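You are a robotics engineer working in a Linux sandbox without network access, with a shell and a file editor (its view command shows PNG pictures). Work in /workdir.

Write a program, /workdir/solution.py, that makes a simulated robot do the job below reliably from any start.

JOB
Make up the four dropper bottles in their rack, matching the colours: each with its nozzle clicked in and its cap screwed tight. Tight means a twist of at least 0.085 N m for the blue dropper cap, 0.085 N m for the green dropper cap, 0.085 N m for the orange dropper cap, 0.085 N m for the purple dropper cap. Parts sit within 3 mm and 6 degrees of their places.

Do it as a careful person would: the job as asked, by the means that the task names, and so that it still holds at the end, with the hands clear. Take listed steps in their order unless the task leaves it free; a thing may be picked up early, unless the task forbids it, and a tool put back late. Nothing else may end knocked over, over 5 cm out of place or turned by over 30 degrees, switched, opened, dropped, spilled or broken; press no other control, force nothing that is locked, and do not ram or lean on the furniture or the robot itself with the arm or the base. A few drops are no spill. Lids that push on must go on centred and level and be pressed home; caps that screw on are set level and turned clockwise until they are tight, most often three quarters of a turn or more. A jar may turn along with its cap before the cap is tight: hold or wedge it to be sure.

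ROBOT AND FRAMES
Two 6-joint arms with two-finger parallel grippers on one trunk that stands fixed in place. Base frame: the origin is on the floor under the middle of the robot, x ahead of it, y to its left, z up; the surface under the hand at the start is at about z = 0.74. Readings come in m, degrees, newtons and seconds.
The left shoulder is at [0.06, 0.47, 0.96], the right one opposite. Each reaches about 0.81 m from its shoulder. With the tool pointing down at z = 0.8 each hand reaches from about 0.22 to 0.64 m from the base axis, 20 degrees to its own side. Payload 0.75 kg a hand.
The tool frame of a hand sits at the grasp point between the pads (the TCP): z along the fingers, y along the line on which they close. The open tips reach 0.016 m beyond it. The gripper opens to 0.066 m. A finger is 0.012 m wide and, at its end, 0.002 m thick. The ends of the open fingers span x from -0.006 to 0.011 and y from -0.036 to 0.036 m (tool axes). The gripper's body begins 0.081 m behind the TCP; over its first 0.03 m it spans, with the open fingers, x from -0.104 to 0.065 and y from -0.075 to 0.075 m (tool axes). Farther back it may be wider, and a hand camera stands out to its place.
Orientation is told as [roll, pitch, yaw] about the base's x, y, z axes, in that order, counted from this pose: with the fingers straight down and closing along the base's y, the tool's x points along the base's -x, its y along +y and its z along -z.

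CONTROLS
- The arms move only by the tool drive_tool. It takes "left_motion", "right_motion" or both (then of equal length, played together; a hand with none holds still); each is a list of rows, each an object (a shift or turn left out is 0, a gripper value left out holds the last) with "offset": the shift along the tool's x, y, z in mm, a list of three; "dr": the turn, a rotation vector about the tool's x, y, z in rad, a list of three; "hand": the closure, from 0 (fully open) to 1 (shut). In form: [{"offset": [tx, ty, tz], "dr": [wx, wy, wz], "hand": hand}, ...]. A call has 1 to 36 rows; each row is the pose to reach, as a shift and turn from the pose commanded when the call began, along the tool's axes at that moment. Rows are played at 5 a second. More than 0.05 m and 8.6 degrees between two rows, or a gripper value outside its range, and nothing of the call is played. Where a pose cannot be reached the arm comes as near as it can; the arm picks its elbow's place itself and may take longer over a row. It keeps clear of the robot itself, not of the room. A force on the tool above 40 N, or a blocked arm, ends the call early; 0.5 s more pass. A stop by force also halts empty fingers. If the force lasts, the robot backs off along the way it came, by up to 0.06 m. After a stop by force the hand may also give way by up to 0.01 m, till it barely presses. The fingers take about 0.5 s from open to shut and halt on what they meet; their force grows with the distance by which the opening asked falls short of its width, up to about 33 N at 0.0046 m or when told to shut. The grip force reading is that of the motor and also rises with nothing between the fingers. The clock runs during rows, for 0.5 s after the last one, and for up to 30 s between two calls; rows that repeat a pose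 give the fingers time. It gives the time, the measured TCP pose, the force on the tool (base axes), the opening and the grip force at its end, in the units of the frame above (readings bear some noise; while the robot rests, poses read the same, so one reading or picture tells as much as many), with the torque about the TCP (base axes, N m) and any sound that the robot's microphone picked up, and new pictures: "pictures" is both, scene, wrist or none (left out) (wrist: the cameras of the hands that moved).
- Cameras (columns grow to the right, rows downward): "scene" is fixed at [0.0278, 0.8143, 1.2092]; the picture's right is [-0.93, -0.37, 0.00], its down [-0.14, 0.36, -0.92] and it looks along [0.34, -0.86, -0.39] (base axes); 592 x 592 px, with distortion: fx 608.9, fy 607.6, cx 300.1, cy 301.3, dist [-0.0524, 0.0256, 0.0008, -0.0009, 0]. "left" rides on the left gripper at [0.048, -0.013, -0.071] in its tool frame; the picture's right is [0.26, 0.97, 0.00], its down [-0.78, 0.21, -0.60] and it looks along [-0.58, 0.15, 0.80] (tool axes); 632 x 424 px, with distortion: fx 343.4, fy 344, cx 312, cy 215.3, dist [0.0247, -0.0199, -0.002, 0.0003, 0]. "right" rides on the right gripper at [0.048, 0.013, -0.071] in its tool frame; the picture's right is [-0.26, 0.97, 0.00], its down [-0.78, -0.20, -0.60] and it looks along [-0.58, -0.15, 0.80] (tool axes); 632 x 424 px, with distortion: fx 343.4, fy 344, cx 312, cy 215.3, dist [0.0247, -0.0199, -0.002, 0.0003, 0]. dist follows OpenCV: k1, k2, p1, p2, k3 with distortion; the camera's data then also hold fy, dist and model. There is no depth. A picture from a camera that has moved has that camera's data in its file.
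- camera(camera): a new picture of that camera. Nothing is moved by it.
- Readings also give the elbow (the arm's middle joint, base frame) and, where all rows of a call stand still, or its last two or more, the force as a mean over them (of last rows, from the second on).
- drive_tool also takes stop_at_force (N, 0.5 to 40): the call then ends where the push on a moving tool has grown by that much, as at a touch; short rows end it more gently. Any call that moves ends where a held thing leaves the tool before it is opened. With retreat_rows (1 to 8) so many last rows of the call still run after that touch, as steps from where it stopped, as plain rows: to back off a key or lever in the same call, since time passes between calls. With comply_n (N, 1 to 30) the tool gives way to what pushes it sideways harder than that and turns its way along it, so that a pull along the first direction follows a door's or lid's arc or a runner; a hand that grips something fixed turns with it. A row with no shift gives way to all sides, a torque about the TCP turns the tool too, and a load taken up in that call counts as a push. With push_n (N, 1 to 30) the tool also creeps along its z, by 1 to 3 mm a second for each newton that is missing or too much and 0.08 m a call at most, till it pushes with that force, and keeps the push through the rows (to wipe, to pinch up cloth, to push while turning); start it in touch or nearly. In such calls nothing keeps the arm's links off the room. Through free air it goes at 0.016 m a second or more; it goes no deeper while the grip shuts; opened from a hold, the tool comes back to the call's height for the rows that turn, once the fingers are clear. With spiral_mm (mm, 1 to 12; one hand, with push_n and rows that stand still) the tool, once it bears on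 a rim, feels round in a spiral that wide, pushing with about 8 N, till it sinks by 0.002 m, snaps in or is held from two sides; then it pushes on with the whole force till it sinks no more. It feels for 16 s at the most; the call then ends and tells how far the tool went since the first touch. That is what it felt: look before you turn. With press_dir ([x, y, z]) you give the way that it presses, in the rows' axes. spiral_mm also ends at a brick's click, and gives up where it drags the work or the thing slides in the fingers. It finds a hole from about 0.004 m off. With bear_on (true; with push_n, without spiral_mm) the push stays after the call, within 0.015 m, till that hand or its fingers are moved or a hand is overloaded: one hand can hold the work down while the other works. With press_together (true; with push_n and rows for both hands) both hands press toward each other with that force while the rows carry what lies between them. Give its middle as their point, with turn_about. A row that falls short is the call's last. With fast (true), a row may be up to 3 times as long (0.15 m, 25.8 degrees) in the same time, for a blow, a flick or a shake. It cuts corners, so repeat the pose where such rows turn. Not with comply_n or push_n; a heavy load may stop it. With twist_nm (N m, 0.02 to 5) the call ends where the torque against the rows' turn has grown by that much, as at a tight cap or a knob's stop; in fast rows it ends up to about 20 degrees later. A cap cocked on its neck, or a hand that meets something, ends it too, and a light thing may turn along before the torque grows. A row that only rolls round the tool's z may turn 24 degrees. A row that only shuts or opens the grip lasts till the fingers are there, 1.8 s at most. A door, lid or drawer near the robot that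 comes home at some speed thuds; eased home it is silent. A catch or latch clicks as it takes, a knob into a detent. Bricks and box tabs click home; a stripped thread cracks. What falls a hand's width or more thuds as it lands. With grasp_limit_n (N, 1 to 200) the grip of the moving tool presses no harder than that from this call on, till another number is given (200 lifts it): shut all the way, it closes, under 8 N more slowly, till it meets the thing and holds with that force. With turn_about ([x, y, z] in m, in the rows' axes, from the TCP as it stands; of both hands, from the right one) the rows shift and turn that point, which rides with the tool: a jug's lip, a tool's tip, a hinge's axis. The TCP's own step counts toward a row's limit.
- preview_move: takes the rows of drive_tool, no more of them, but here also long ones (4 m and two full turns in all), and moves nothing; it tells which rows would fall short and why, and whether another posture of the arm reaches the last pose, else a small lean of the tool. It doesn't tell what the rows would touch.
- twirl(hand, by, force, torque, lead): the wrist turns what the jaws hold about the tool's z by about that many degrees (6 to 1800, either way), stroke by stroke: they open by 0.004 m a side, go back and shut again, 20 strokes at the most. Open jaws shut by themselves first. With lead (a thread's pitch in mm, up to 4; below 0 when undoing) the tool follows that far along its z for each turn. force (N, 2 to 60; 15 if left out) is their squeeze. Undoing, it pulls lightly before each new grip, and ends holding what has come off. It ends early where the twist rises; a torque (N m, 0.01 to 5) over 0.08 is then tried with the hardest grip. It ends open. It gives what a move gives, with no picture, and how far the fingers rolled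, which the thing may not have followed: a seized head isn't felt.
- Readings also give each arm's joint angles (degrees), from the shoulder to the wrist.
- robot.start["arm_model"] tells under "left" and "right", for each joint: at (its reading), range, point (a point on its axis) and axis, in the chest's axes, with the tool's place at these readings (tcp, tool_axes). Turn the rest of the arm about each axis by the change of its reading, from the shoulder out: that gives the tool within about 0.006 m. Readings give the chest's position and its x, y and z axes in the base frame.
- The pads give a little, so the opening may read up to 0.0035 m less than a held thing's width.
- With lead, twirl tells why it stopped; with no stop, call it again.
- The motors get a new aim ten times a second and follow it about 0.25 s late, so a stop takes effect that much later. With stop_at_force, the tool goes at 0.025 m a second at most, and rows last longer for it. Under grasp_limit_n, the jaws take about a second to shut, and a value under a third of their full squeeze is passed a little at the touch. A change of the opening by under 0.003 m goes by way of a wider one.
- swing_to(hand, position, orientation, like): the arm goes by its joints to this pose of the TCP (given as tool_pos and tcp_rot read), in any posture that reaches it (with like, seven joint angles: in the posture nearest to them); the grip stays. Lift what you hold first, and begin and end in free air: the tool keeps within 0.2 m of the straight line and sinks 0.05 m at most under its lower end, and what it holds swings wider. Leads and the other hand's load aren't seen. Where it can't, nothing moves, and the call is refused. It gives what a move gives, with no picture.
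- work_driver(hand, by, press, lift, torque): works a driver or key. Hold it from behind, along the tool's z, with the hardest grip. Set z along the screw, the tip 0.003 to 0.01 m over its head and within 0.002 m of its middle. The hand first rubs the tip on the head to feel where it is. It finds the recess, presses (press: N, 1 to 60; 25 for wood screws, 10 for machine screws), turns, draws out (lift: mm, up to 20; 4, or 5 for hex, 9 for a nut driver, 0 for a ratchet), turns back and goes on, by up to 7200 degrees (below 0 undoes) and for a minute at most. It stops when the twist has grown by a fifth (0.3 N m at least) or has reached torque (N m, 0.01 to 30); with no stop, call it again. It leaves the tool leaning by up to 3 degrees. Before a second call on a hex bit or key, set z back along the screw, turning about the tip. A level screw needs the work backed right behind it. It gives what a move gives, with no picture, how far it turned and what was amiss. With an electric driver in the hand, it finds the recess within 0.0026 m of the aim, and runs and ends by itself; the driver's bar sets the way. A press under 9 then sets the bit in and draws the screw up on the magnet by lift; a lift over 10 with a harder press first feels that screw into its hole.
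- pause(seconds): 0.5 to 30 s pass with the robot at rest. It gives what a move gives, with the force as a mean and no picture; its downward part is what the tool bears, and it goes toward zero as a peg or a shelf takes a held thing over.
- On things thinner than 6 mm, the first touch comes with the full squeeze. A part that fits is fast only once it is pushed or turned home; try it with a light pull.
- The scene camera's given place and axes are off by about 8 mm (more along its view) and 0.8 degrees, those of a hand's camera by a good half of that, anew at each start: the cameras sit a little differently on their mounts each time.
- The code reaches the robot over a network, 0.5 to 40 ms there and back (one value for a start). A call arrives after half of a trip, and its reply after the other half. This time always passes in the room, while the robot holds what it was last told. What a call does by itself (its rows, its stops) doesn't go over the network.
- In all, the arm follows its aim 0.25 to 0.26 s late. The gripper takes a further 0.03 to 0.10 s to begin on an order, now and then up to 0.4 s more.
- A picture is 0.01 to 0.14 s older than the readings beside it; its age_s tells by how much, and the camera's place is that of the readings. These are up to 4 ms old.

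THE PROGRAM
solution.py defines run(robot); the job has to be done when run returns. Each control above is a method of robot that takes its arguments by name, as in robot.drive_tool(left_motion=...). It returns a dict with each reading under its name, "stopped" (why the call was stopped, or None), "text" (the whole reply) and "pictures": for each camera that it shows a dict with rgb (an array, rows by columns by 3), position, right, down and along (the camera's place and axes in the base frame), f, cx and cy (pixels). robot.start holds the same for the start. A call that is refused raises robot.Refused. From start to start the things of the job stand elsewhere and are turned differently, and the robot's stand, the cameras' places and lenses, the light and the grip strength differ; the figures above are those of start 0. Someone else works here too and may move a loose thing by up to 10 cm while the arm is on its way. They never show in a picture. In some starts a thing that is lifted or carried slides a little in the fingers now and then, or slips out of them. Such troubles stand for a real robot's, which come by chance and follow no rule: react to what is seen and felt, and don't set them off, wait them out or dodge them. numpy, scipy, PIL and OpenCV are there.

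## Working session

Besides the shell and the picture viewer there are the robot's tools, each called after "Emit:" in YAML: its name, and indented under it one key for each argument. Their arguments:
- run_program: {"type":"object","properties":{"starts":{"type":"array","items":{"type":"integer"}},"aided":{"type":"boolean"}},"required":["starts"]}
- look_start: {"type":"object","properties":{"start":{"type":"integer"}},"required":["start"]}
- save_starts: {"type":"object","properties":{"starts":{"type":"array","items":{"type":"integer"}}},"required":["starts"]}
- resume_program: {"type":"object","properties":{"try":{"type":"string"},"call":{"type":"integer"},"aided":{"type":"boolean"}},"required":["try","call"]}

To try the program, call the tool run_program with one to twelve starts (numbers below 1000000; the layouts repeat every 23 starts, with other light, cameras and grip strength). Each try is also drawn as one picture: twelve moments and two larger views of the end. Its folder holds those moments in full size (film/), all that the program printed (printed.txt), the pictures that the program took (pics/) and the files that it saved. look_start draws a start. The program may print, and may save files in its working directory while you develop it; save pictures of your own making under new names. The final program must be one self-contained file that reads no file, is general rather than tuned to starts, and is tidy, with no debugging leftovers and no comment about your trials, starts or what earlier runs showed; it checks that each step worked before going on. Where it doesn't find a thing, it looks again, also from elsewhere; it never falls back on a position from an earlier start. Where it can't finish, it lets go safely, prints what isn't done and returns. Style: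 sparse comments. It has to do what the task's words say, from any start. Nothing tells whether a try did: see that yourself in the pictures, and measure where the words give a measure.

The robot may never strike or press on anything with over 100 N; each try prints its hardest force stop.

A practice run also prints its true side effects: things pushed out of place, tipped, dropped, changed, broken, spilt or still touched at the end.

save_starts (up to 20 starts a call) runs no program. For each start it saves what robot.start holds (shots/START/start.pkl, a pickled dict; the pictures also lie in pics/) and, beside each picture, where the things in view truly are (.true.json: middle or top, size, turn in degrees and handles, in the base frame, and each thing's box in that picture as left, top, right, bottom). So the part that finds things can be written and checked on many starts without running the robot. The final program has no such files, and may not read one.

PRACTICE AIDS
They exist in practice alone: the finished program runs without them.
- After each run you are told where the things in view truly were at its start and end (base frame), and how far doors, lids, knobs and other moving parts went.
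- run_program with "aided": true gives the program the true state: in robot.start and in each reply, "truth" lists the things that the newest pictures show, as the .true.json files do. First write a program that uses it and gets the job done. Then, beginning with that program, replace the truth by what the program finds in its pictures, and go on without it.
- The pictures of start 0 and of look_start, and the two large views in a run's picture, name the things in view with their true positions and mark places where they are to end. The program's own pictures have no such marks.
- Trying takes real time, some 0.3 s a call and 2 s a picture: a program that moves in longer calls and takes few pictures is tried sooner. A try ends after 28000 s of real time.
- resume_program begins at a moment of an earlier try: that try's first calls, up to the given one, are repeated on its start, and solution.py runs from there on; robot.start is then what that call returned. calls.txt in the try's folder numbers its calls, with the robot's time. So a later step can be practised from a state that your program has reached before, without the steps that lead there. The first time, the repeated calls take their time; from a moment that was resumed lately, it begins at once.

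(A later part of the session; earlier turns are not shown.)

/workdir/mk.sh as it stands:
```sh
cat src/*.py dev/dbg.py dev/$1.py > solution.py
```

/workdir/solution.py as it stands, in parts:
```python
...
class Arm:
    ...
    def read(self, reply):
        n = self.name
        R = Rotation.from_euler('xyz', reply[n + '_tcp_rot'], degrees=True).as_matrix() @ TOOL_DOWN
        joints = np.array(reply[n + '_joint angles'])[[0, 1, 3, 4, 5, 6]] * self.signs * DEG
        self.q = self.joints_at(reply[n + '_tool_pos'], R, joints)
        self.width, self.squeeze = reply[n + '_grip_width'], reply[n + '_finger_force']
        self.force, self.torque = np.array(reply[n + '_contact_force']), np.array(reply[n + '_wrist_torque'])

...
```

```bash
cd /workdir && cat src/a_kin.py src/b_arm.py
```

```text
import collections
import contextlib
import functools
import itertools

import cv2
import numpy as np
from scipy.linalg import block_diag
from scipy.ndimage import map_coordinates
from scipy.optimize import least_squares
from scipy.spatial.transform import Rotation

DEG = np.pi / 180
UP = np.array([0., 0., 1.])
TOOL_DOWN = np.diag([-1., 1., -1.])
FLANGE = np.array([[0., 0., 1.], [0., 1., 0.], [-1., 0., 0.]])
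CRANK, UPPER, FORE, HAND = 0.05955, 0.3, 0.3, 0.1997
LOW, HIGH = np.array([-120, -60, 40, -125, -100, -168]) * DEG, np.array([120, 66, 160, 125, 121, 168]) * DEG


def unit(v):
    v = np.asarray(v, float)
    return v / (np.linalg.norm(v) + 1e-12)


def norm(v):
    return float(np.linalg.norm(v))


def rot(v):
    return cv2.Rodrigues(np.asarray(v, float))[0]


def rotvec(R):
    return Rotation.from_matrix(R).as_rotvec()


def rx(a):
    c, s = np.cos(a), np.sin(a)
    return np.array([[1, 0, 0], [0, c, -s], [0, s, c]])


def ry(a):
    c, s = np.cos(a), np.sin(a)
    return np.array([[c, 0, s], [0, 1, 0], [-s, 0, c]])


def rz(a):
    c, s = np.cos(a), np.sin(a)
    return np.array([[c, -s, 0], [s, c, 0], [0, 0, 1]])


def heading(a):
    return np.array([np.cos(a), np.sin(a), 0.])


def wrap(a):
    return (a + np.pi) % (2 * np.pi) - np.pi


def bearing(v):
    return float(np.arctan2(v[1], v[0]))


def tool(azimuth, tilt=0., spin=0.):
    """Tool axes for fingers that point along an azimuth, tilted up from straight down."""
    return rz(azimuth) @ ry(-tilt) @ rz(spin) @ TOOL_DOWN


def frame(axis):
    """Axes whose z is the given one."""
    return rz(bearing(axis)) @ ry(np.arccos(np.clip(axis[2], -1, 1))) @ rz(-bearing(axis))


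def circle(n):
    t = np.arange(n) * 2 * np.pi / n
    return np.c_[np.cos(t), np.sin(t), 0 * t]


class Fault(Exception):
    """A step did not work."""


class Refusal(Fault):
    """The robot would not make a move."""


def chain(q):
    """Elbow, wrist, TCP and tool axes, from the shoulder."""
    waist = rz(q[0])
    fore = waist @ ry(q[1] + q[2] - np.pi / 2)
    elbow = waist @ ry(q[1]) @ [CRANK, 0, UPPER]
    wrist = elbow + fore[:, 0] * FORE
    R = fore @ rx(q[3]) @ ry(q[4]) @ rx(q[5]) @ FLANGE
    return elbow, wrist, wrist + R[:, 2] * HAND, R


def unchain(p, R):
    """Joint angles (elbow up, wrist not flipped) for a TCP pose from the shoulder, or None."""
    w = p - R[:, 2] * HAND
    r, d, upper = np.hypot(w[0], w[1]), norm(w), np.hypot(CRANK, UPPER)
    c = (d * d - upper ** 2 - FORE ** 2) / (2 * upper * FORE)
    if abs(c) >= 1:
        return None
    bend, crank = np.arccos(c), np.arctan2(CRANK, UPPER)
    q0 = np.arctan2(w[1], w[0])
    q1 = np.arctan2(r, w[2]) - np.arctan2(FORE * np.sin(bend), upper + FORE * c) - crank
    q2 = bend + crank
    W = (rz(q0) @ ry(q1 + q2 - np.pi / 2)).T @ R @ FLANGE.T
    return np.array([q0, q1, q2, np.arctan2(W[1, 0], -W[2, 0]), np.arccos(np.clip(W[0, 0], -1, 1)),
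                     np.arctan2(W[0, 1], W[0, 2])])


def flip(q):
    return np.array([q[0], q[1], q[2], wrap(q[3] + np.pi), -q[4], wrap(q[5] + np.pi)])



# For each joint: sag and friction, each as a fixed angle and an angle per metre of lever.
LAG = np.array([[0, 0, .08, 0], [.19, 2.68, .06, 1.62], [-.22, .75, .31, .63], [.04, 5.07, .22, 1.57], [-.02, 2.03, .2, 2.46],
                [0, 0, .19, 0]]) * DEG
STIFFNESS = np.array([43., 265., 250., 25., 80., 25.])
LIGHT = np.array([1, 0, 0, 1, 1, 1])


def lag(q, way):
    """How far the motors' aims must lie beyond joints that travel in these directions."""
    heights = np.array([0.6 * c[1][2] + 0.4 * c[2][2] for c in map(chain, q + 1e-5 * np.eye(7, 6))])
    lever = (heights[:6] - heights[6]) / 1e-5
    return LAG[:, 0] + LAG[:, 1] * lever + way * (LAG[:, 2] + LAG[:, 3] * abs(lever))


class Arm:
    """One arm: calibrated kinematics, and motion that allows for sag and joint friction."""

    def __init__(self, job, name):
        self.job, self.name = job, name
        start = job.robot.start
        model, chest = start['arm_model'][name], np.array(start['chest position'])
        self.side = 1 if name == 'left' else -1
        self.signs = np.array([-self.side, 1, 1, -self.side, 1, -self.side])
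        self.shoulder = chest + model['point'][1]
        pic, axes = start['pictures'][name], np.array(model['tool_axes'])
        self.mount_p = axes @ (pic['position'] - chest - model['tcp'])
        self.mount_R = rot(rotvec(axes @ np.c_[pic['right'], pic['down'], pic['along']]))
        self.set_errors(np.zeros(17))
        self.rest = np.array([self.side * 15, -25, 110, 0, 92, 0]) * DEG
        self.read(start)
        self.way, self.trim, self.push = np.zeros((3, 6))
        self.target, self.aim, self.synced = self.q, self.q, False
        self.closure, self.held, self.handle, self.casts = 0., None, None, []

    def set_errors(self, e):
        """Joint zeros, shift and tilt of the arm's foot, shift and turn of the camera."""
        self.errors, self.zero = e, e[:6]
        self.foot_p, self.foot_R = self.shoulder + e[6:9], rot([e[9], e[10], 0])
        self.cam_p, self.cam_R = self.mount_p + e[11:14], self.mount_R @ rot(e[14:17])

    def joints_at(self, p, R, joints):
        """Joint angles finer than their readings."""
        q = unchain(p - self.shoulder, R)
        q = flip(q) if q is not None and joints[4] < 0 else q
        return q if q is not None and abs(q - joints).max() < DEG else joints

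    def read(self, reply):
        n = self.name
        R = Rotation.from_euler('xyz', reply[n + '_tcp_rot'], degrees=True).as_matrix() @ TOOL_DOWN
        joints = np.array(reply[n + '_joint angles'])[[0, 1, 3, 4, 5, 6]] * self.signs * DEG
        self.q = self.joints_at(reply[n + '_tool_pos'], R, joints)
        self.width, self.squeeze = reply[n + '_grip_width'], reply[n + '_finger_force']
        self.force, self.torque = np.array(reply[n + '_contact_force']), np.array(reply[n + '_wrist_torque'])

    def links(self, q):
        elbow, wrist, p, R = chain(q + self.zero)
        F = self.foot_R
        return self.foot_p + F @ elbow, self.foot_p + F @ wrist, self.foot_p + F @ p, F @ R

    def pose(self, q=None):
        return self.links(self.q if q is None else q)[2:]

    def camera(self, q):
        p, R = self.pose(q)
        return p + R @ self.cam_p, R @ self.cam_R

    def facing(self, p):
        return bearing(p - self.shoulder)

    def solve(self, p, R, near=None, slack=0.):
        """Joint readings for a true pose, clear of limits and singular postures, or None."""
        q = unchain(self.foot_R.T @ (p - self.foot_p), self.foot_R.T @ R)
        if q is None:
            return None
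        flipped = abs(q[3]) > np.pi / 2 if near is None else near[4] < 0
        q = (flip(q) if flipped else q) - self.zero
        return q if np.all(q > LOW - slack) and np.all(q < HIGH + slack) and abs(q[4]) > 14 * DEG - slack else None

    def jacobian(self, q):
        p, R = self.pose(q)
        moved = [self.pose(q + 1e-5 * d) for d in np.eye(6)]
        return np.array([np.r_[a - p, rotvec(B @ R.T)] for a, B in moved]).T / 1e-5

    def through(self, poses):
        """Joint path from the present target through poses that lie close together."""
        path = [self.solve(p, R, self.target, 4 * DEG) for p, R in poses]
        if any(q is None for q in path):
            raise Fault('out of reach of the %s arm' % self.name)
        return path

    def line(self, p, R):
        p0, R0 = self.pose(self.target)
        turn = rotvec(R0.T @ R)
        n = int(max(1, np.ceil(norm(p - p0) / 0.012), np.ceil(norm(turn) / (5 * DEG))))
        return self.through((p0 + (p - p0) * k / n, R0 @ rot(turn * k / n)) for k in range(1, n + 1))

    def swing(self, q):
        """Go by the joints. This also sets the commanded pose afresh; rows count from it."""
        self.way = np.where(abs(q - self.q) > 0.5 * DEG, np.sign(q - self.q), 0)
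        self.target, self.aim = q, q + lag(q, self.way)
        self.trim, self.push = np.zeros((2, 6))
        _, _, p, R = chain(self.aim)
        self.synced = False
        reply = self.job.call('swing_to', hand=self.name, position=(p + self.shoulder).tolist(),
                              orientation=Rotation.from_matrix(R @ TOOL_DOWN).as_euler('xyz', degrees=True).tolist(),
                              like=np.insert(self.aim * self.signs / DEG, 2, 0.).tolist())
        if reply['stopped']:
            raise Fault('the %s arm stopped: %s' % (self.name, reply['stopped']))
        self.synced = True

    def glide(self, q, splits=2):
        """Swing, in shorter legs or as rows if the robot refuses."""
        try:
            self.swing(q)
        except Refusal:
            if not splits:
                return self.follow(np.linspace(self.q, q, 4)[1:])
            self.glide((self.q + q) / 2, splits - 1)
            self.glide(q, splits - 1)

    def send(self, aims, **options):
        """Play motor aims as rows."""
        rows, todo = [self.aim], list(aims) + [aims[-1]]
        while todo:
            (_, _, a, A), (_, _, b, B) = chain(rows[-1]), chain(todo[0])
            if norm(b - a) > 0.04 or norm(rotvec(A.T @ B)) > 8 * DEG:
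                todo.insert(0, (rows[-1] + todo[0]) / 2)
            else:
                rows.append(todo.pop(0))
        for first in range(1, len(rows), 36):
            _, _, p0, R0 = chain(self.aim)
            motion = [{'offset': (R0.T @ (p - p0) * 1000).tolist(), 'dr': rotvec(R0.T @ R).tolist(), 'hand': self.closure}
                      for _, _, p, R in map(chain, rows[first:first + 36])]
            reply = self.job.call('drive_tool', **{self.name + '_motion': motion}, **options)
            self.aim = rows[first:first + 36][-1]
            if reply['stopped'] or 'out of reach' in reply['text']:
                self.target, self.synced = self.q, False
                raise Fault('the %s arm stopped: %s' % (self.name, reply['stopped'] or 'out of reach'))

    def follow(self, path):
        if not self.synced:
            self.swing(self.q)
        aims = []
        for q in path:
            way = np.where(abs(q - self.target) > 0.03 * DEG, np.sign(q - self.target), self.way)
            self.target, self.way, self.trim = q, way, self.trim * (way == self.way)
            aims.append(q + lag(q, way) + self.trim)
        self.push = np.zeros(6)
        self.send(aims)

    def move(self, p, R):
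        self.follow(self.line(p, R))

    def press(self, force, poses=()):
        """Bear down from the shoulder, staying or going through poses. Joints at rest are left amid their friction, where they stick."""
        if poses:
            z = self.pose()[0][2]
            level, *path = self.through((np.r_[p[:2], z], R) for p, R in [self.pose(self.target)] + poses)
        else:
            level, *path = [np.r_[self.target[0], self.q[1], self.target[2:]]] * 2
        miss = (level - self.q) * [1, 1, 1, 1, 1, 0]
        self.trim = np.clip(self.trim * self.push.any() + 0.7 * miss * (abs(miss) > 0.05 * DEG), -1.5 * DEG, 1.5 * DEG)
        aims = []
        for before, q in zip([level] + path, path):
            self.way = np.where(abs(q - before) > 0.04 * DEG, np.sign(q - before), [0, 1, 0, 0, 0, 0])
            self.target, self.push = q, -force * self.jacobian(q)[2] / STIFFNESS
            aims.append(q + lag(q, self.way) + self.trim + self.push)
        self.send(aims)

    def plunge(self, drop, force=3.5):
        """Go down by the shoulder until something bears the tool. Returns whether it did within the drop."""
        top = self.pose()[0][2]
        for _ in range(12):
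            before = self.pose()[0][2]
            self.press(force)
            if top - self.pose()[0][2] > drop or before - self.pose()[0][2] < 0.0004:
                break
        return top - self.pose()[0][2] <= drop

    def relax(self):
        """Stop pressing and stay."""
        self.target, self.way, self.trim = self.q, np.zeros(6), np.zeros(6)
        self.follow([self.q])

    def shift(self, by):
        p, R = self.pose(self.target)
        self.move(p + by, R)

    def settle(self, p, R, point, across=0.0005, up=0.0012, tries=8):
        """Move to a pose, and correct it until a point of the tool is in its place. The elbow is too coarse for the last of that."""
        self.move(p, R)
        goal = self.target
        for k in range(tries + 1):
            a, A = self.pose()
            miss = p + R @ point - a - A @ point
            coarse, high = k < 2 and (norm(miss[:2]) > 0.003 or norm(rotvec(R @ A.T)) > 1.2 * DEG), abs(miss[2]) > up
            if k == tries or not coarse and not high and norm(miss[:2]) < across:
                break
            if coarse:
                step = goal - self.q
                step[abs(step) < np.array([.06, .08, .12, .2, .2, .4]) * DEG] = 0
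            else:
                J, n = self.jacobian(self.q), 2 + high
                J, ease = (J[:3] + np.cross(J[3:].T, A @ point).T)[:n], np.diag([.1, high, 0, 1, 1, 0])
                step = ease @ J.T @ np.linalg.solve(J @ ease @ J.T + 1e-4 * np.eye(n), miss[:n])
                step[abs(step) < np.array([.02, 0, 0, .04, .04, 0]) * DEG] = 0
            way = np.where(step == 0, self.way * LIGHT, np.sign(step))
            aim = np.where(way == self.way, self.aim + step, self.q + step + lag(self.q, way))
            self.way = way
            self.send([aim])
        self.target, self.trim = self.q, np.clip(self.aim - self.q - lag(self.q, self.way), -0.7 * DEG, 0.7 * DEG)
        if norm(miss) > 0.006:
            raise Fault('the %s hand is held up' % self.name)

    def sink(self, drop):
        """Go straight down. Returns whether something stopped the tool."""
        p, R = self.pose(self.target)
        for depth in np.linspace(0, drop, int(drop / 0.003) + 2)[1:]:
            self.move(p - UP * depth, R)
            if depth - (p[2] - self.pose()[0][2]) > 0.004:
                self.relax()
                return True
        return False

    def grip(self, width, force=200):
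        """Open to a width, or shut (width 0) with a limited force."""
        if not self.synced:
            self.swing(self.q)
        self.closure = float(np.clip(1 - width / 0.066, 0, 1))
        self.way, self.trim = self.way * LIGHT, self.trim * LIGHT
        self.send([np.where(LIGHT, self.aim, self.q + lag(self.q, 0))] * (1 if width else 3), grasp_limit_n=force)
```

```bash
cd /workdir && sh mk.sh g3 && python -c "import ast;ast.parse(open('solution.py').read())" && cat src/c_hand.py src/d_view.py src/e_rack.py
```

```text
def block(x0, x1, half_y, z0, z1, *more):
    return [(-1, 0, 0, -x0), (1, 0, 0, x1), (0, 1, 0, half_y), (0, 0, -1, -z0), (0, 0, 1, z1), *more]


class Hand:
    """The hand as convex pieces in tool axes, mirrored in y; each plane is (normal, offset)."""

    def __init__(self, width):
        h = width / 2
        finger = block(-.027, .027, h + .036, -.07, .016, (0, -1, 0, -h), (0, 1, .4, h + .0084),
                       (1, 0, .3, .0108), (-1, 0, .3, .0108))
        pieces = [finger, block(-.033, .028, .076, -.1, -.066), block(.028, .064, .027, -.092, -.066),
                  block(-.042, .022, .026, -.137, -.09), block(-.114, -.03, .024, -.136, -.094, (.4, 0, 1, -.1356)),
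                  block(-.025, .025, .025, -.23, -.137)]
        self.starts = np.cumsum([0] + [len(p) for p in pieces[:-1]])
        planes = np.array(sum(pieces, []), float)
        self.planes = planes / np.linalg.norm(planes[:, :3], axis=1)[:, None]
        corners, skin = [], []
        for planes in np.split(self.planes, self.starts[1:]):
            trios = planes[np.array(list(itertools.combinations(range(len(planes)), 3)))]
            trios = trios[abs(np.linalg.det(trios[:, :, :3])) > 1e-6]
            v = np.linalg.solve(trios[:, :, :3], trios[:, :, 3:])[:, :, 0]
            v = v[(v @ planes[:, :3].T - planes[:, 3]).max(1) < 1e-6]
            v = np.vstack([v, v * [1, -1, 1]])
            corners.append(v)
            on = abs(abs(v * [0, 1, 0]) @ planes[:, :3].T + (v * [1, 0, 1]) @ planes[:, :3].T - planes[:, 3]) < 1e-6
            for i, j in itertools.combinations(range(len(v)), 2):
                across = v[i, 1] * v[j, 1] < 0
                if (on[i] & on[j]).sum() >= 2 and (not across or len(planes) < 9 and abs(v[i] - v[j])[[0, 2]].max() < 1e-6):
                    skin.append(np.linspace(v[i], v[j], int(norm(v[i] - v[j]) / 0.012) + 2))
        self.corners = np.unique(np.vstack(corners).round(4), axis=0)
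        self.skin = np.unique(np.vstack(skin).round(4), axis=0)

    def distance(self, p, R, points):
        local = (points - p) @ R
        local[:, 1] = abs(local[:, 1])
        return np.maximum.reduceat(local @ self.planes[:, :3].T - self.planes[:, 3], self.starts, axis=1).min(1)

    def hides(self, eye, points, margin, held=None):
        """Whether a finger or a held part lies between the camera and each point, all in tool axes."""
        rays = points - eye
        length = np.linalg.norm(rays, axis=1)[:, None]
        along = eye + (rays / length)[:, None] * np.minimum(np.arange(0.02, 0.125, 0.003), length)[:, :, None]
        along[:, :, 1] = abs(along[:, :, 1]) - 0.001 - 0.08 * np.maximum(0, 0.014 - along[:, :, 2])
        planes = self.planes[:self.starts[1]]
        gaps = (along @ planes[:, :3].T - planes[:, 3]).max(2).min(1)
        if held and held.arm:
            balls = held.balls(-eye, np.eye(3))
            gaps = np.minimum(gaps, (np.linalg.norm(np.cross((rays / length)[:, None], balls[:, :3]), axis=2) - balls[:, 3]).min(1))
        return gaps < margin


@functools.lru_cache(None)
def hand_of(millimetres):
    return Hand(millimetres / 1000)


def hand(width):
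    return hand_of(int(round(width * 1000)))


TABLE = 0.74
HUES = {'blue': 221, 'green': 126, 'orange': 23, 'purple': 267}
CELL, CORNER, GRID = 0.002, np.array([0.14, -0.76]), (360, 790)


def cell_of(p):
    """Row and column in maps of the table."""
    index = np.rint((np.asarray(p)[..., :2] - CORNER) / CELL).astype(int)
    return np.clip(index[..., 0], 0, GRID[0] - 1), np.clip(index[..., 1], 0, GRID[1] - 1)


def disc(radius):
    n = 2 * int(round(radius / CELL)) + 1
    return cv2.getStructuringElement(cv2.MORPH_ELLIPSE, (n, n))


def sample(image, uv):
    return map_coordinates(image, [uv[..., 1], uv[..., 0]], output=np.float32, order=1, mode='nearest')


class View:
    """A picture from a hand camera, free of distortion and colour cast."""

    def __init__(self, arm, pic):
        self.arm, self.width, self.held = arm, arm.width, arm.held
        R = rot(rotvec(np.c_[pic['right'], pic['down'], pic['along']])) @ arm.mount_R.T
        self.q = arm.joints_at(pic['position'] - R @ arm.mount_p, R, arm.q)
        self.K = np.array([[pic['f'], 0, pic['cx']], [0, pic['fy'], pic['cy']], [0, 0, 1]])
        rgb = cv2.undistort(np.asarray(pic['rgb'], np.float32), self.K, np.asarray(pic['dist'], float))
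        some = rgb[::4, ::4].reshape(-1, 3)
        pale = some[(some.max(1) > 90) & (some.max(1) < 245) & (some.min(1) > 0.7 * some.max(1))]
        if len(pale) > 500:
            arm.casts.append(np.median(pale / pale.mean(1)[:, None], axis=0))
        cast = np.median(arm.casts, axis=0) if arm.casts else np.ones(3)
        r, g, b = cv2.split(np.minimum(rgb / cast, 255 / cast.max()).astype(np.float32))
        self.grey, self.red, self.green = (r + g + b) / 3, r - (g + b) / 2, (g - b) * 0.866
        self.tints = {}
        self.place()

    def place(self):
        self.eye, self.axes = self.arm.camera(self.q)
        self.tcp, self.tool = self.arm.pose(self.q)

    def tint(self, colour):
        """How much of a colour each pixel has, and the mask of that colour."""
        if colour not in self.tints:
            c, s = float(np.cos(HUES[colour] * DEG)), float(np.sin(HUES[colour] * DEG))
            along, across = c * self.red + s * self.green, c * self.green - s * self.red
            purity = cv2.GaussianBlur(along - 0.2 * self.grey, (0, 0), .7) - 1.5 * abs(cv2.GaussianBlur(across, (0, 0), .7))
            self.tints[colour] = along, (purity > 2.5).astype(np.uint8)
        return self.tints[colour]

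    def project(self, points):
        local = (points - self.eye) @ self.axes
        return local[..., :2] / np.maximum(local[..., 2:], 1e-3) * self.K[[0, 1], [0, 1]] + self.K[:2, 2]

    def rays(self, uv):
        """In camera axes."""
        return np.c_[(uv - self.K[:2, 2]) / self.K[[0, 1], [0, 1]], np.ones(len(uv))]

    def onto(self, rays, z):
        way = rays @ self.axes.T
        return self.eye + way * ((z - self.eye[2]) / np.minimum(way[:, 2], -1e-6))[:, None]

    def sees(self, points, margin=0.002, part=None):
        """Whether points (of a part) are in the picture, and not behind the fingers or what else they hold."""
        uv = self.project(points)
        inside = np.all((uv > 5) & (uv < np.array(self.grey.shape[::-1]) - 6), axis=1)
        held = None if self.held is part else self.held
        return inside & ~hand(self.width).hides(self.arm.cam_p, (points - self.tcp) @ self.tool, margin, held)

    def unhidden(self):
        """Mask of the pixels that the fingers leave free."""
        v, u = np.mgrid[3:self.grey.shape[0]:8, 3:self.grey.shape[1]:8]
        free = self.sees(self.eye + self.rays(np.c_[u.ravel(), v.ravel()]) @ self.axes.T * 0.3, 0.004).reshape(u.shape)
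        return cv2.resize(free.astype(np.uint8), self.grey.shape[::-1], interpolation=cv2.INTER_NEAREST)

    def from_above(self, image, z):
        """The image as a map of the plane at this height."""
        H = self.K @ self.axes.T @ np.c_[[0, CELL, 0], [CELL, 0, 0], np.r_[CORNER, z] - self.eye]
        flat = cv2.warpPerspective(image.astype(np.float32), H, GRID[::-1], flags=cv2.INTER_LINEAR | cv2.WARP_INVERSE_MAP)
        return flat * (H[2, 0] * np.arange(GRID[1]) + H[2, 1] * np.arange(GRID[0])[:, None] + H[2, 2] > 0)

    def edges(self, colour, uv, outward, reach):
        """Offsets along the normals to where a colour (or, for None, darkness) ends; nan where it does not."""
        steps = np.arange(-reach - 2.5, reach + 2.51, 0.5)
        line = uv[:, None] + outward[:, None] * steps[:, None]
        grey, inner, outer = sample(self.grey, line), np.s_[:, 1:-9], np.s_[:, 9:-1]
        fall = grey[:, 2:] - grey[:, :-2]
        if colour:
            tint, mask = [sample(image, line) for image in self.tint(colour)]
            rich, fall = tint / (grey + 10), np.hypot(0.7 * fall, np.maximum(0, tint[:, :-2] - tint[:, 2:]))
            valid = (np.maximum(mask[:, :-10], mask[inner]) > 0.3) & (rich[outer] < 0.5 * rich[inner])
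        else:
            valid = grey[inner] < 0.85 * grey[outer]
        middle = fall[:, 4:-4]
        valid &= (middle >= fall[:, 3:-5]) & (middle >= fall[:, 5:-3])
        best = np.argmax(valid * middle / (1 + (steps[5:-5] / reach) ** 2), axis=1)
        rows = np.arange(len(uv))
        near = np.clip(fall[rows[:, None], best[:, None] + np.arange(9)], 0, None) ** 2
        offset = steps[5:-5][best] + near @ (np.arange(-4, 5) * 0.5) / (near.sum(1) + 1e-9)
        return np.where(valid[rows, best], offset, np.nan)


def normals(view, points, tangents, outward):
    """Image points of a curve and their normals toward the outward side."""
    uv = view.project(points)
    n = (view.project(points + 1e-4 * tangents) - uv) @ [[0, 1], [-1, 0]]
    n *= np.sign((n * (view.project(points + 1e-4 * outward) - uv)).sum(1))[:, None]
    return uv, n / (np.linalg.norm(n, axis=1)[:, None] + 1e-12)


RACK_SIZE, RACK_TOP, WELL_FLOOR = np.array([0.236, 0.064]), TABLE + 0.022, TABLE + 0.006
RING, WELLS = 0.0214, dict(zip(HUES, 0.058 * np.arange(-1.5, 2)))


def well(rack, colour, z=RACK_TOP):
    """The rack's pose is (x, y, yaw)."""
    return np.r_[rack[:2], z] + heading(rack[2]) * WELLS[colour]


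def spot_rack(view):
    """The best row of coloured rings in a view: score, rack pose and ring centres."""
    r = np.hypot(*np.mgrid[-14:15, -14:15]) * CELL
    band, rim = (r > RING - 0.004) & (r < RING), (r > RING + 0.003) & (r < RING + 0.0066)
    kernel = band / band.sum() - rim / rim.sum()
    peaks = {}
    for colour in HUES:
        fit = cv2.filter2D(view.from_above(view.tint(colour)[1], RACK_TOP), -1, kernel)
        cells = np.argwhere((fit > 0.25) & (fit == cv2.dilate(fit, disc(0.012))))
        peaks[colour] = sorted(((fit[tuple(c)], np.r_[CORNER + c * CELL, RACK_TOP]) for c in cells), key=lambda p: -p[0])[:8]
    best = 0, None, {}
    for first, second in itertools.combinations(HUES, 2):
        for (_, a), (_, b) in itertools.product(peaks[first], peaks[second]):
            step = (b - a) / (WELLS[second] - WELLS[first])
            if abs(norm(step) - 1) > 0.15:
                continue
            middle = a - step * WELLS[first]
            rings = {c: next(((s, p) for s, p in peaks[c] if norm(p - middle - step * WELLS[c]) < 0.007), None) for c in HUES}
            score = sum(ring[0] for ring in rings.values() if ring)
            if score > best[0]:
                best = score, np.r_[middle[:2], bearing(step)], {c: ring[1] for c, ring in rings.items() if ring}
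    return best


def ring_rays(view, colour, centre):
    """Rays to the outer edge of a ring that lies near the centre."""
    out = circle(32)
    scale = view.K[0, 0] / norm(centre - view.eye)
    shape = np.c_[np.ones(32), out[:, :2], out[:, 0] ** 2 - out[:, 1] ** 2, 2 * out[:, 0] * out[:, 1]]
    seen, radius = view.sees(centre + out * RING), np.full(32, RING)
    for reach in (0.005, 0.0025):
        uv, n = normals(view, centre + out * radius[:, None], np.cross(UP, out), out)
        offset = view.edges(colour, uv, n, np.ceil(max(2, reach * scale)))
        good = seen & np.isfinite(offset)
        rays = view.rays(uv + n * np.nan_to_num(offset)[:, None])
        found = np.linalg.norm(view.onto(rays, RACK_TOP) - centre, axis=1) - RING
        weight = good * 1.
        for _ in range(6):
            fit = np.linalg.solve(shape.T * weight @ shape + np.diag([.3, .01, .01, .3, .3]), shape.T * weight @ found)
            weight = good / (1 + ((found - shape @ fit) * scale / 0.6) ** 2)
        radius = RING + shape @ fit
    return rays[weight > 0.4] if (weight > 0.4).sum() >= 10 else rays[:0]


def ring_misses(view, rings, rack):
    """In pixels."""
    points = view.onto(np.vstack(list(rings.values())), RACK_TOP)
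    centres = np.repeat([well(rack, c) for c in rings], [len(r) for r in rings.values()], axis=0)
    return (np.linalg.norm(points - centres, axis=1) - RING) * view.K[0, 0] / np.linalg.norm(points - view.eye, axis=1)


def sight_rack(views, within):
    """The rack's rough pose and the ring edges of those views that agree on it."""
    spots = [(view, *spot_rack(view)) for view in views]
    spots = [s for s in spots if s[1] > 0.9]
    agree = lambda a, b: norm((a[2] - b[2])[:2]) < within and abs(wrap(a[2][2] - b[2][2])) < 4 * within + 0.03
    if not spots:
        return None, []
    best = max(spots, key=lambda a: sum(b[1] ** 3 for b in spots if agree(a, b)) + 0.1 * a[1])
    sights = [(s[0], {c: ring_rays(s[0], c, p) for c, p in s[3].items()}) for s in spots if agree(s, best)]
    return best[2], [(view, rings) for view, rings in sights if sum(len(r) > 0 for r in rings.values()) >= 2]


def fit_rack(sights, rack):
    def errors(x):
        return np.concatenate([ring_misses(view, rings, rack + x * 0.01) for view, rings in sights] + [x * [1, 1, 0.5]])

    return rack + least_squares(errors, np.zeros(3), loss='soft_l1', f_scale=0.5).x * 0.01


def finger_outline(view):
    """Image points and normals along the ends of both fingers."""
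    t, curves = np.linspace(0, 1, 7)[:, None], []
    for side in (-1, 1):
        corner, back = np.array([-0.0032, side * (view.width / 2 + 0.00095), 0.0176]), np.array([-0.345, side * 0.091, -1])
        curves += [(corner + (0.0013 + 0.0038 * t) * [1, 0, 0], [1, 0, 0], UP), (corner + (0.003 + 0.012 * t) * back, back, [-1, 0, 0])]
    points, along, outward = [np.vstack([np.broadcast_to(c[i], (7, 3)) for c in curves]) @ view.tool.T for i in range(3)]
    return normals(view, view.tcp + points, along, outward)


def finger_edges(views, reach):
    uv, n = finger_outline(views[0])
    offsets = np.ma.masked_invalid([view.edges(None, uv, n, reach) for view in views])
    return views[0], uv + n * np.ma.median(offsets, axis=0).filled(np.nan)[:, None]


def calibrate(arms, sights, rack):
    """Fit both arms' errors and the rack's pose to the rings and fingertips seen. Returns that pose and each view's miss."""
    spread = np.r_[np.array([1, 1, 1, 2.5, 1.5, 2.5]) * DEG, .004, .004, .006, [.3 * DEG] * 2, [.005] * 3, [.4 * DEG] * 3]

    def ring_errors(x):
        for arm, errors in zip(arms, x[3:].reshape(2, -1)):
            arm.set_errors(errors * spread)
        for view, _ in sights:
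            view.place()
        return [ring_misses(view, rings, rack + x[:3] * 0.01) for view, rings in sights]

    def all_errors(x):
        errors = [w * m for w, m in zip(weights, ring_errors(x))] + [x[3:]]
        for view, found in fingers:
            uv, n = finger_outline(view)
            errors.append(6 * np.arcsinh(np.nan_to_num(((found - uv) * n).sum(1)) / 3))
        return np.concatenate(errors)

    x, weights, fingers = np.r_[np.zeros(3), arms[0].errors / spread, arms[1].errors / spread], np.ones(len(sights)), []
    for reach in (14, 5, 3, 3):
        x = least_squares(all_errors, x, max_nfev=12, xtol=1e-4).x
        rms = np.array([np.sqrt(np.mean(m ** 2)) for m in ring_errors(x)])
        weights = 1 / np.sqrt(1 + (rms / (2 * np.median(rms))) ** 4)
        own = [[view for view, _ in sights if view.arm is arm] for arm in arms]
        fingers = [finger_edges(views, reach) for views in own if len(views) > 3]
    return rack + x[:3] * 0.01, rms
```

```bash
cd /workdir && cat src/f_part.py src/g_find.py src/h_world.py
```

```text
# Convex pieces of each part as (height over its base, radius) in mm.
PROFILES = {'bottle': [[(0, 15), (48, 15), (53, 13.5), (56, 9)], [(56, 7.4), (68, 7.4)]],
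            'nozzle': [[(0, 3.8), (2, 4.7), (7, 4.7)], [(7, 7.1), (9, 7.1)], [(9, 5.5), (17, 5.5), (24, 1.8)]],
            'cap': [[(0, 11.1), (18, 11), (34, 8.6), (36, 7.4)]]}
LABEL = 0.026, 0.0458, 0.01505, 0.00566
# Height of a fitted part's middle over that of its bottle.
SEAT = {'bottle': 0., 'nozzle': 0.039, 'cap': 0.041}
SHADING = 0.00008


class Part:
    """A bottle, nozzle or cap. Its pose is its middle and its axis; while held, both are in tool axes."""

    def __init__(self, kind, colour, p=None, top=None):
        self.kind, self.colour, self.name = kind, colour, '%s %s' % (colour, kind)
        self.p, self.axis, self.arm, self.top = p, UP, None, top
        self.lost, self.placed, self.tight = True, False, False
        self.tries = self.faults = 0
        self.height = PROFILES[kind][-1][-1][0] / 1000
        self.pieces = [np.array(piece) / 1000 - [self.height / 2, 0] for piece in PROFILES[kind]]
        z, r = np.vstack(self.pieces).T
        along = np.linspace(z[0] + r[0] / 2, z[-1] - r[-1] / 2, 6)
        self.beads = np.c_[along, np.maximum(np.interp(along, z, r), 0.007) * 1.05]

    @property
    def capped(self):
        return self.top is not None and self.top.kind == 'cap'

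    def take_on(self, top):
        """A nozzle or cap becomes part of this bottle."""
        if top.arm:
            top.arm.held = None
        self.top, top.p, top.arm, top.placed, top.lost = top, None, None, True, False

    def pose(self, p=None, R=None):
        if self.arm is None:
            return self.p, self.axis
        p, R = self.arm.pose() if p is None else (p, R)
        return p + R @ self.p, R @ self.axis

    def balls(self, *tool_pose):
        p, axis = self.pose(*tool_pose)
        beads = np.vstack([self.beads, self.top.beads + [SEAT[self.top.kind], 0]]) if self.top else self.beads
        return np.c_[p + beads[:, :1] * axis, beads[:, 1]]

    def depth(self, axis):
        """How far it reaches below its middle."""
        z, r = np.vstack(self.pieces).T
        return (r * np.hypot(axis[0], axis[1]) - z * axis[2]).max()

    def silhouette(self, view, p, axis):
        out, hulls, found = circle(24) @ frame(axis).T, [], []
        for piece in self.pieces[-2:] if self.placed else self.pieces:
            points = (p + piece[:, :1, None] * axis + piece[:, 1:, None] * out * 1.006).reshape(-1, 3)
            uv = view.project(points)
            order = cv2.convexHull(uv.astype(np.float32), returnPoints=False)[:, 0]
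            corners = np.c_[points, uv][np.r_[order, order[0]]]
            sides = np.diff(corners[:, 3:], axis=0)
            lengths = np.r_[0, np.cumsum(np.linalg.norm(sides, axis=1) + 1e-9)]
            n = sides @ [[0, -1], [1, 0]] / np.diff(lengths)[:, None]
            at = np.linspace(0, lengths[-1], int(np.clip(lengths[-1] / 3, 12, 60)), endpoint=False) + 0.01
            side = np.minimum(np.searchsorted(lengths, at) - 1, len(n) - 1)
            share = ((at - lengths[side]) / np.diff(lengths)[side])[:, None]
            found.append(np.c_[corners[side] * (1 - share) + corners[side + 1] * share, n[side]])
            hulls.append((n, (n * corners[:-1, 3:]).sum(1)))
        for i, j in itertools.permutations(range(len(found)), 2):
            found[i] = found[i][(found[i][:, 3:5] @ hulls[j][0].T - hulls[j][1]).max(1) > 0.3]
        found = np.vstack(found)
        return [(self.colour, found[:, :3], found[:, 3:5], found[:, 5:])]

    def label(self, view, p, axis):
        """The edges of a bottle's coloured band, and of its mouth."""
        low, high, radius, mouth = LABEL
        out, base, sight = circle(40) @ frame(axis).T, p - axis * self.height / 2, view.eye - p
        front = out[(out @ sight - radius) * (high - low) * view.K[0, 0] > 3.5 * sight @ sight]
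        curves = [(self.colour, base + axis * z + front * radius, np.cross(axis, front), way * axis) for z, way in ((low, -1), (high, 1))]
        across = sight - axis * (sight @ axis)
        if norm(across) > 0.45 * norm(sight):
            c = radius / norm(across)
            for side in (-1, 1):
                limb = c * unit(across) + side * np.sqrt(max(0, 1 - c * c)) * np.cross(axis, unit(across))
                curves.append((self.colour, base + np.linspace(low + 0.003, high - 0.003, 8)[:, None] * axis + limb * radius, axis, limb))
        top = base + axis * self.height
        if not self.top and unit(view.eye - top) @ axis > 0.4:
            curves.append((None, top + out[::2] * mouth, np.cross(axis, out[::2]), out[::2]))
        return [(colour, points, *normals(view, points, along, outward)) for colour, points, along, outward in curves if len(points)]

    def outline(self, view, p, axis):
        if self.kind != 'bottle':
            return self.silhouette(view, p, axis)
        return self.label(view, p, axis) + (self.top.silhouette(view, p + SEAT[self.top.kind] * axis, axis) if self.top else [])

    def measure(self, view, p, axis, reach):
        """For each visible point of the outline: how it moves with pose and girth, and how far off the edge is (pixels)."""
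        rows = [np.zeros((0, 8))]
        if (p - view.eye) @ view.axes[:, 2] < 0.045:
            return rows[0]
        for colour, points, uv, n in self.outline(view, p, axis):
            seen = view.sees(points, 0.0004, self)
            if seen.any():
                points, uv, n = points[seen], uv[seen], n[seen]
                scale = view.K[0, 0] / ((points - view.eye) @ view.axes[:, 2:])
                shift = np.c_[n, -(n * view.rays(uv)[:, :2]).sum(1)] * scale @ view.axes.T
                offset = view.edges(colour, uv, n, np.ceil(max(1.5, reach * scale.mean())))
                rows.append(np.c_[shift, np.cross(points - p, shift), scale, offset])
        return np.vstack(rows)

    def fit(self, views, p, axis, spread, axes=np.eye(3), reaches=(.005, .003, .002, .001, .001)):
        """Refine a pose, trusted to the spread (shifts and turns, in the given axes). Returns it and the share of edges met."""
        root = block_diag(axes, axes, 1) * np.r_[spread, SHADING]
        x, pose = np.zeros(7), (p, axis)
        for reach in reaches:
            rows = [self.measure(view, *pose, reach) for view in views]
            trust = np.concatenate([np.full(len(r), min(1, 25 / (len(r) + 1))) for r in rows])
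            rows = np.vstack(rows)
            found = np.isfinite(rows[:, 7])
            if found.sum() < 6:
                return p, axis, 0.
            A, b, step, x[6] = rows[found, :7] @ root, rows[found, 7], np.zeros(7), 0
            for tolerance in (6, 2, 1, 0.7):
                weight = trust[found] / (1 + ((b - A @ step) / tolerance) ** 2) / 0.4 ** 2
                step = np.linalg.solve(A.T * weight @ A + np.eye(7), A.T * weight @ b - x)
            x += step
            pose = p + (root @ x)[:3], rot((root @ x)[3:6]) @ axis
        return *pose, float((1 / (1 + ((b - A @ step) / 1.2) ** 4)) @ trust[found] / (trust.sum() + 2))


TRAY_FLOOR, TRAY_RIM, TRAY_STRIP = TABLE + 0.004, TABLE + 0.012, TABLE + 0.016
LEAFLET_WIDTH, LEAFLET_TOP = 0.42, TABLE + 0.27
CELLS = CORNER + CELL * np.indices(GRID).transpose(1, 2, 0)


def within_box(middle, yaw, size):
    """How far each map cell lies inside a rectangle."""
    return (np.asarray(size) / 2 - abs((CELLS - middle[:2]) @ rz(yaw)[:2, :2])).min(2)


def chart_trays(views):
    """A height map of the table and its dark trays."""
    maps = []
    for view in views:
        free = view.unhidden()
        flat = view.from_above(view.grey / np.percentile(view.grey[free > 0], 70), TRAY_RIM)
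        maps.append(np.where(view.from_above(free, TRAY_RIM) > 0.99, flat, np.inf))
    maps = np.sort(maps, axis=0)
    top = np.minimum(np.take_along_axis(maps, np.isfinite(maps).sum(0)[None] // 2, 0)[0], 2).astype(np.float32)
    ground = np.full(GRID, TABLE)
    dark = cv2.morphologyEx((top < 0.55).astype(np.uint8), cv2.MORPH_OPEN, disc(0.02))
    for outline in cv2.findContours(dark, cv2.RETR_EXTERNAL, cv2.CHAIN_APPROX_NONE)[0]:
        middle, size, angle = cv2.minAreaRect(np.float32(CORNER + CELL * outline[:, 0, ::-1]))
        if 0.15 < min(size) and max(size) < 0.28:
            inside = within_box(middle, angle * DEG, size)
            ground[inside > -0.002] = TRAY_RIM
            ground[inside > 0.008] = TRAY_FLOOR
            creases = 1 - top / cv2.morphologyEx(top, cv2.MORPH_CLOSE, disc(0.008))
            for way in rz(angle * DEG)[:2, :2].T:
                row = np.rint((CELLS - middle) @ way / CELL).astype(int) + 100
                depth = np.bincount(row[inside > 0.016], creases[inside > 0.016].clip(0, 0.4), 200) / (min(size) / CELL)
                edge = np.argmax(depth)
                if depth[edge] > 0.12:
                    side = 1 if depth[edge + 5:edge + 19].sum() > depth[edge - 18:edge - 4].sum() else -1
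                    ground[(inside > 0) & (abs(row - edge - 8 * side) <= 9)] = TRAY_STRIP
    return ground


def crossing(a, u, b, v):
    """Where rays from two points pass closest, and how far apart they are there."""
    n = np.cross(u, v)
    s, t = [(np.cross(b - a, w) * n).sum(1) / ((n * n).sum(1) + 1e-12) for w in (v, u)]
    p, q = a + s[:, None] * u, b + t[:, None] * v
    return (p + q) / 2, np.where((s > 0) & (np.linalg.norm(n, axis=1) > 0.15), np.linalg.norm(p - q, axis=1), np.inf)


def chart_leaflet(views):
    """A height map of the leaning leaflet, from its print seen from two places; None if it is not found."""
    sift, matcher, marks, cloud = cv2.SIFT_create(600), cv2.BFMatcher(), [], [np.zeros((0, 3))]
    for view in views:
        points, looks = sift.detectAndCompute(view.grey.clip(0, 255).astype(np.uint8), view.unhidden())
        if len(points) > 20:
            marks.append((view.eye, view.rays(cv2.KeyPoint_convert(points)) @ view.axes.T, looks))
    for (a, u, first), (b, v, second) in itertools.combinations(marks, 2):
        pairs = [(m.queryIdx, m.trainIdx) for m, n in matcher.knnMatch(first, second, k=2) if m.distance < 0.75 * n.distance]
        if pairs:
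            i, j = np.array(pairs).T
            points, apart = crossing(a, u[i], b, v[j])
            cloud.append(points[(apart < 0.003) & (points[:, 2] > RACK_TOP + 0.008) & (points[:, 2] < LEAFLET_TOP) & (points[:, 0] < 1)])
    cloud = np.vstack(cloud)
    if len(cloud) < 30:
        return None
    a, b, c = cloud[np.random.default_rng(0).integers(len(cloud), size=(3, 400))]
    planes = [(n, n @ p) for p, n in zip(a, map(unit, np.cross(b - a, c - a))) if 0.2 < abs(n[2]) < 0.9]
    on = max((cloud[abs(cloud @ n - d) < 0.006] for n, d in planes), key=len, default=[])
    if len(on) < 30:
        return None
    n = np.linalg.svd(on - on.mean(0), full_matrices=False)[2][2]
    across = unit(np.cross(UP, n))
    spots = np.sort(on @ across)
    run = max(np.split(spots, np.flatnonzero(np.diff(spots) > 0.05) + 1), key=len)
    low, high = min(run[1] - 0.02, run[-2] - LEAFLET_WIDTH), max(run[-2] + 0.02, run[1] + LEAFLET_WIDTH)
    ramp = (n @ on.mean(0) - CELLS @ n[:2]) / n[2] + 0.006
    return np.where((CELLS @ across[:2] > low) & (CELLS @ across[:2] < high), np.clip(ramp, TABLE, LEAFLET_TOP), TABLE)


def attitudes(kind, lying):
    """The ways in which a part can rest."""
    if lying:
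        return [rz(yaw) @ ry({'nozzle': 101, 'cap': 92, 'bottle': 90}[kind] * DEG) @ UP for yaw in np.arange(8) * np.pi / 4]
    return [UP, -UP] if kind == 'cap' else [UP]


def nearest_views(views, p, count):
    seeing = [view for view in views if view.sees(p[None], 0.004)[0]]
    return sorted(seeing, key=lambda view: norm(view.eye - p))[:count]


def fit_resting(part, views, p, axis, reaches=(.006, .004, .002, .001, .001)):
    turns = [.002] * 3 if abs(axis[2]) > 0.9 else [.002, .04, .4]
    return part.fit(views, p, axis, [.008, .008, .0012] + turns, rz(bearing(axis)), reaches)


def coloured_spots(views, colour, z, radius):
    """Places at this height that show the colour, within the radius, in most views."""
    spots = [np.zeros((0, 3))]
    for view in views:
        _, _, boxes, middles = cv2.connectedComponentsWithStats(view.tint(colour)[1])
        points = view.onto(view.rays(middles), z)
        away = (points - view.eye) * [1, 1, 0]
        points += away / np.linalg.norm(away, axis=1)[:, None] * (radius - 0.005) * 1.6
        area = boxes[:, 4] * np.linalg.norm(points - view.eye, axis=1) ** 2 / view.K[0, 0] ** 2
        spots.append(points[(area > 4e-5) & (area < 2e-3) & (abs(points[:, :2] - [0.48, 0]) < [0.32, 0.8]).all(1)])
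    spots = np.vstack(spots)
    hits, looks = np.zeros((2, len(spots)))
    for view in views:
        apart = sample(cv2.distanceTransform(1 - view.tint(colour)[1], cv2.DIST_L2, 3), view.project(spots))
        seen = view.sees(spots, 0.006)
        hits += seen / (1 + (apart * np.linalg.norm(spots - view.eye, axis=1) / view.K[0, 0] / radius) ** 2)
        looks += seen
    share, kept = hits / (looks + 0.3), []
    for i in np.argsort(-share):
        if share[i] > 0.45 and all(norm(spots[i] - p) > 0.012 for p in kept):
            kept.append(spots[np.linalg.norm(spots - spots[i], axis=1) < 0.01].mean(0))
            kept.append(spots[i])
    return kept[::2]


def search(views, wanted, ground, taken):
    """Where the views show these loose parts, all of one colour."""
    found, colour = [], wanted[0].colour
    for lying, z, radius in ((False, TABLE + 0.016, 0.005), (False, TABLE + 0.037, 0.012), (True, TABLE + 0.012, 0.006)):
        for spot in coloured_spots(views, colour, z, radius):
            settled = [p for score, _, p, _ in found if score > 0.75]
            floor = ground[cell_of(spot + 0.012 * circle(8))].min()
            if floor > RACK_TOP or any(norm((spot - p)[:2]) < 0.014 for p in settled + list(taken)):
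                continue
            near = nearest_views(views, spot, 6)
            for part in wanted:
                if lying or (part.kind == 'bottle') == (radius > 0.01):
                    tries = [fit_resting(part, near[:4], np.r_[spot[:2], floor + part.depth(axis)], axis, (.008, .005, .002))
                             for axis in attitudes(part.kind, lying)]
                    p, axis, score = max(tries, key=lambda t: t[2])
                    if score > 0.3:
                        p, axis, score = fit_resting(part, near, np.r_[p[:2], floor + part.depth(axis)], axis)
                        found.append((score - 0.05 * lying, part, np.r_[p[:2], floor + part.depth(axis)], axis))
        if set(wanted) == {part for score, part, _, _ in found if score > 0.75}:
            break
    best = {}
    for score, part, p, axis in sorted(found, key=lambda f: -f[0]):
        if score > 0.5 and part not in best and all(norm((p - other)[:2]) > 0.014 for other, _ in best.values()):
            best[part] = p, axis
    return best


class World:
    """What is known of the table, and how much room the arms have over it."""

    def __init__(self, arms):
        self.arms, self.rack = arms, None
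        self.parts = {(kind, colour): Part(kind, colour) for kind in PROFILES for colour in HUES}
        self.bottles = [self.parts['bottle', colour] for colour in HUES]
        self.ground = self.heights = self.cores = np.where(CELLS[..., 0] < 0.6, TABLE + 0.11, TABLE + 0.28)

    def other(self, arm):
        return self.arms[arm is self.arms[0]]

    def standing(self):
        return [part for part in self.parts.values() if part.p is not None and part.arm is None]

    def set_rack(self, rack):
        self.rack = rack
        self.heights = np.where(within_box(rack, rack[2], RACK_SIZE) > -0.002, RACK_TOP, self.ground)
        self.cores = cv2.erode(np.float32(self.heights), disc(0.006))

    def home(self, part, colour=None):
        return well(self.rack, colour or part.colour, WELL_FLOOR + 0.034 + SEAT[part.kind])

    def bottle_for(self, part):
        return self.parts['bottle', part.colour]

    def cap_came_off(self, bottle):
        """The hand that lifted a bottle by its cap holds the cap alone."""
        arm, cap = bottle.arm, bottle.top
        cap.p, cap.axis, cap.arm, cap.placed, arm.held = bottle.p + SEAT['cap'] * bottle.axis, bottle.axis, arm, False, cap
        bottle.p, bottle.axis, bottle.arm, bottle.top, bottle.placed = self.home(bottle), UP, None, self.parts['nozzle', bottle.colour], True

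    def full_rack(self):
        return [Part('bottle', b.colour, self.home(b), Part('cap', b.colour)) for b in self.bottles]

    def free_spots(self, part):
        """Flat places among the things on the table, with room around them."""
        others = np.array([other.p[:2] for other in self.standing() if other is not part] + [self.rack[:2]])
        known = np.vstack([others, CELLS[(self.heights > TABLE) & (self.heights < RACK_TOP + 0.01)][::20]])
        hull, heights = cv2.convexHull(np.float32(known)), np.float32(self.heights)
        uneven = cv2.dilate(heights, disc(0.03)) - cv2.erode(heights, disc(0.03))
        return [np.r_[p, self.heights[cell_of(p)]] for p in CELLS[60:230:10, 150:610:10].reshape(-1, 2)
                if uneven[cell_of(p)] < 0.001 and heights[cell_of(p)] < TRAY_RIM and cv2.pointPolygonTest(hull, tuple(p), True) > -0.01
                and np.linalg.norm(others - p, axis=1).min() > 0.06]

    def room(self, arm, width=None, things=None, beside=None):
        """A function from joint angles to the least gap round the arm and, unless the things to avoid are named, its load.

        The map overstates rims and ledges, so grazing one counts as a very small gap."""
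        shape, other = hand(arm.width if width is None else width), self.other(arm)
        q, other_width = beside or (other.q, other.width)
        other_elbow, other_wrist, other_p, other_R = other.links(q)
        other_shape = hand(other_width)
        other_skin = other_p + other_shape.skin @ other_R.T
        limb = np.c_[np.r_[np.linspace(other.shoulder, other_elbow, 6), np.linspace(other_elbow, other_wrist, 9)], [0.042] * 15]
        load = arm.held if things is None else None
        things = self.standing() + [other.held] * bool(other.held) if things is None else things
        balls = np.vstack([limb] + [part.balls() for part in things])
        tips, limb_steps = 0.006 * (shape.skin[:, 2] > 0.01), np.linspace(0, 1, 9)[:, None]

        def gap(q):
            elbow, wrist, p, R = arm.links(q)
            skin = p + shape.skin @ R.T
            own = np.c_[elbow + (wrist - elbow) * limb_steps, [0.042] * 9]
            if load:
                own = np.vstack([own, load.balls(p, R)])
            low, cells = skin[:, 2] + tips, cell_of(skin)
            gaps = [np.maximum(low - self.heights[cells], np.minimum(low - self.cores[cells], 0.0032)), own[:, 2] - own[:, 3] - self.heights[cell_of(own)],
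                    shape.distance(p, R, balls[:, :3]) - balls[:, 3],
                    np.linalg.norm(own[:, None, :3] - balls[:, :3], axis=2) - own[:, 3:] - balls[:, 3]]
            if norm(p - other_p) < 0.5:
                gaps += [shape.distance(p, R, other_skin), other_shape.distance(other_p, other_R, skin),
                         other_shape.distance(other_p, other_R, own[:, :3]) - own[:, 3]]
            return min(g.min() for g in gaps)

        return gap

    def route(self, arm, goal):
        """Stops of a clear way in joint space, raised or drawn back as little as will do."""
        gap = self.room(arm)
        ends = [(arm.pose(q)[0], gap(q)) for q in (arm.q, goal)]

        @functools.lru_cache(None)
        def clear(a, b):
            for q in np.linspace(a, b, int(abs(np.subtract(b, a) * [2, 2, 2, 1, 1, .6]).max() / (4 * DEG)) + 2):
                p = arm.pose(q)[0]
                if gap(q) < min([0.025] + [g - 0.002 + 0.15 * norm(p - end) for end, g in ends]):
                    return False
            return True

        def exits(q):
            p, R = arm.pose(q)
            lifted = [(lift, np.maximum(q - [0, lift * DEG, 0, 0, 0, 0], np.minimum(LOW, q))) for lift in (0, 7, 15, 27)]
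            back = arm.solve(p - 0.07 * R[:, 2], R, q, 4 * DEG)
            return lifted + [(10, back)] * (back is not None)

        for (i, a), (j, b) in sorted(itertools.product(exits(arm.q), exits(goal)), key=lambda pair: pair[0][0] + pair[1][0]):
            for middle in ([], [np.r_[a[:3], b[3:]]], [np.r_[b[:3], a[3:]]], [np.r_[a[0], arm.rest[1:]], np.r_[b[0], arm.rest[1:]]]):
                stops = [tuple(q) for q in [arm.q] + [a] * (i > 0) + middle + [b] * (j > 0) + [goal]]
                if (not middle or i + j > 17) and all(clear(*leg) for leg in zip(stops, stops[1:])):
                    return np.array(stops[1:])
        raise Fault('no clear way for the %s arm' % arm.name)
```

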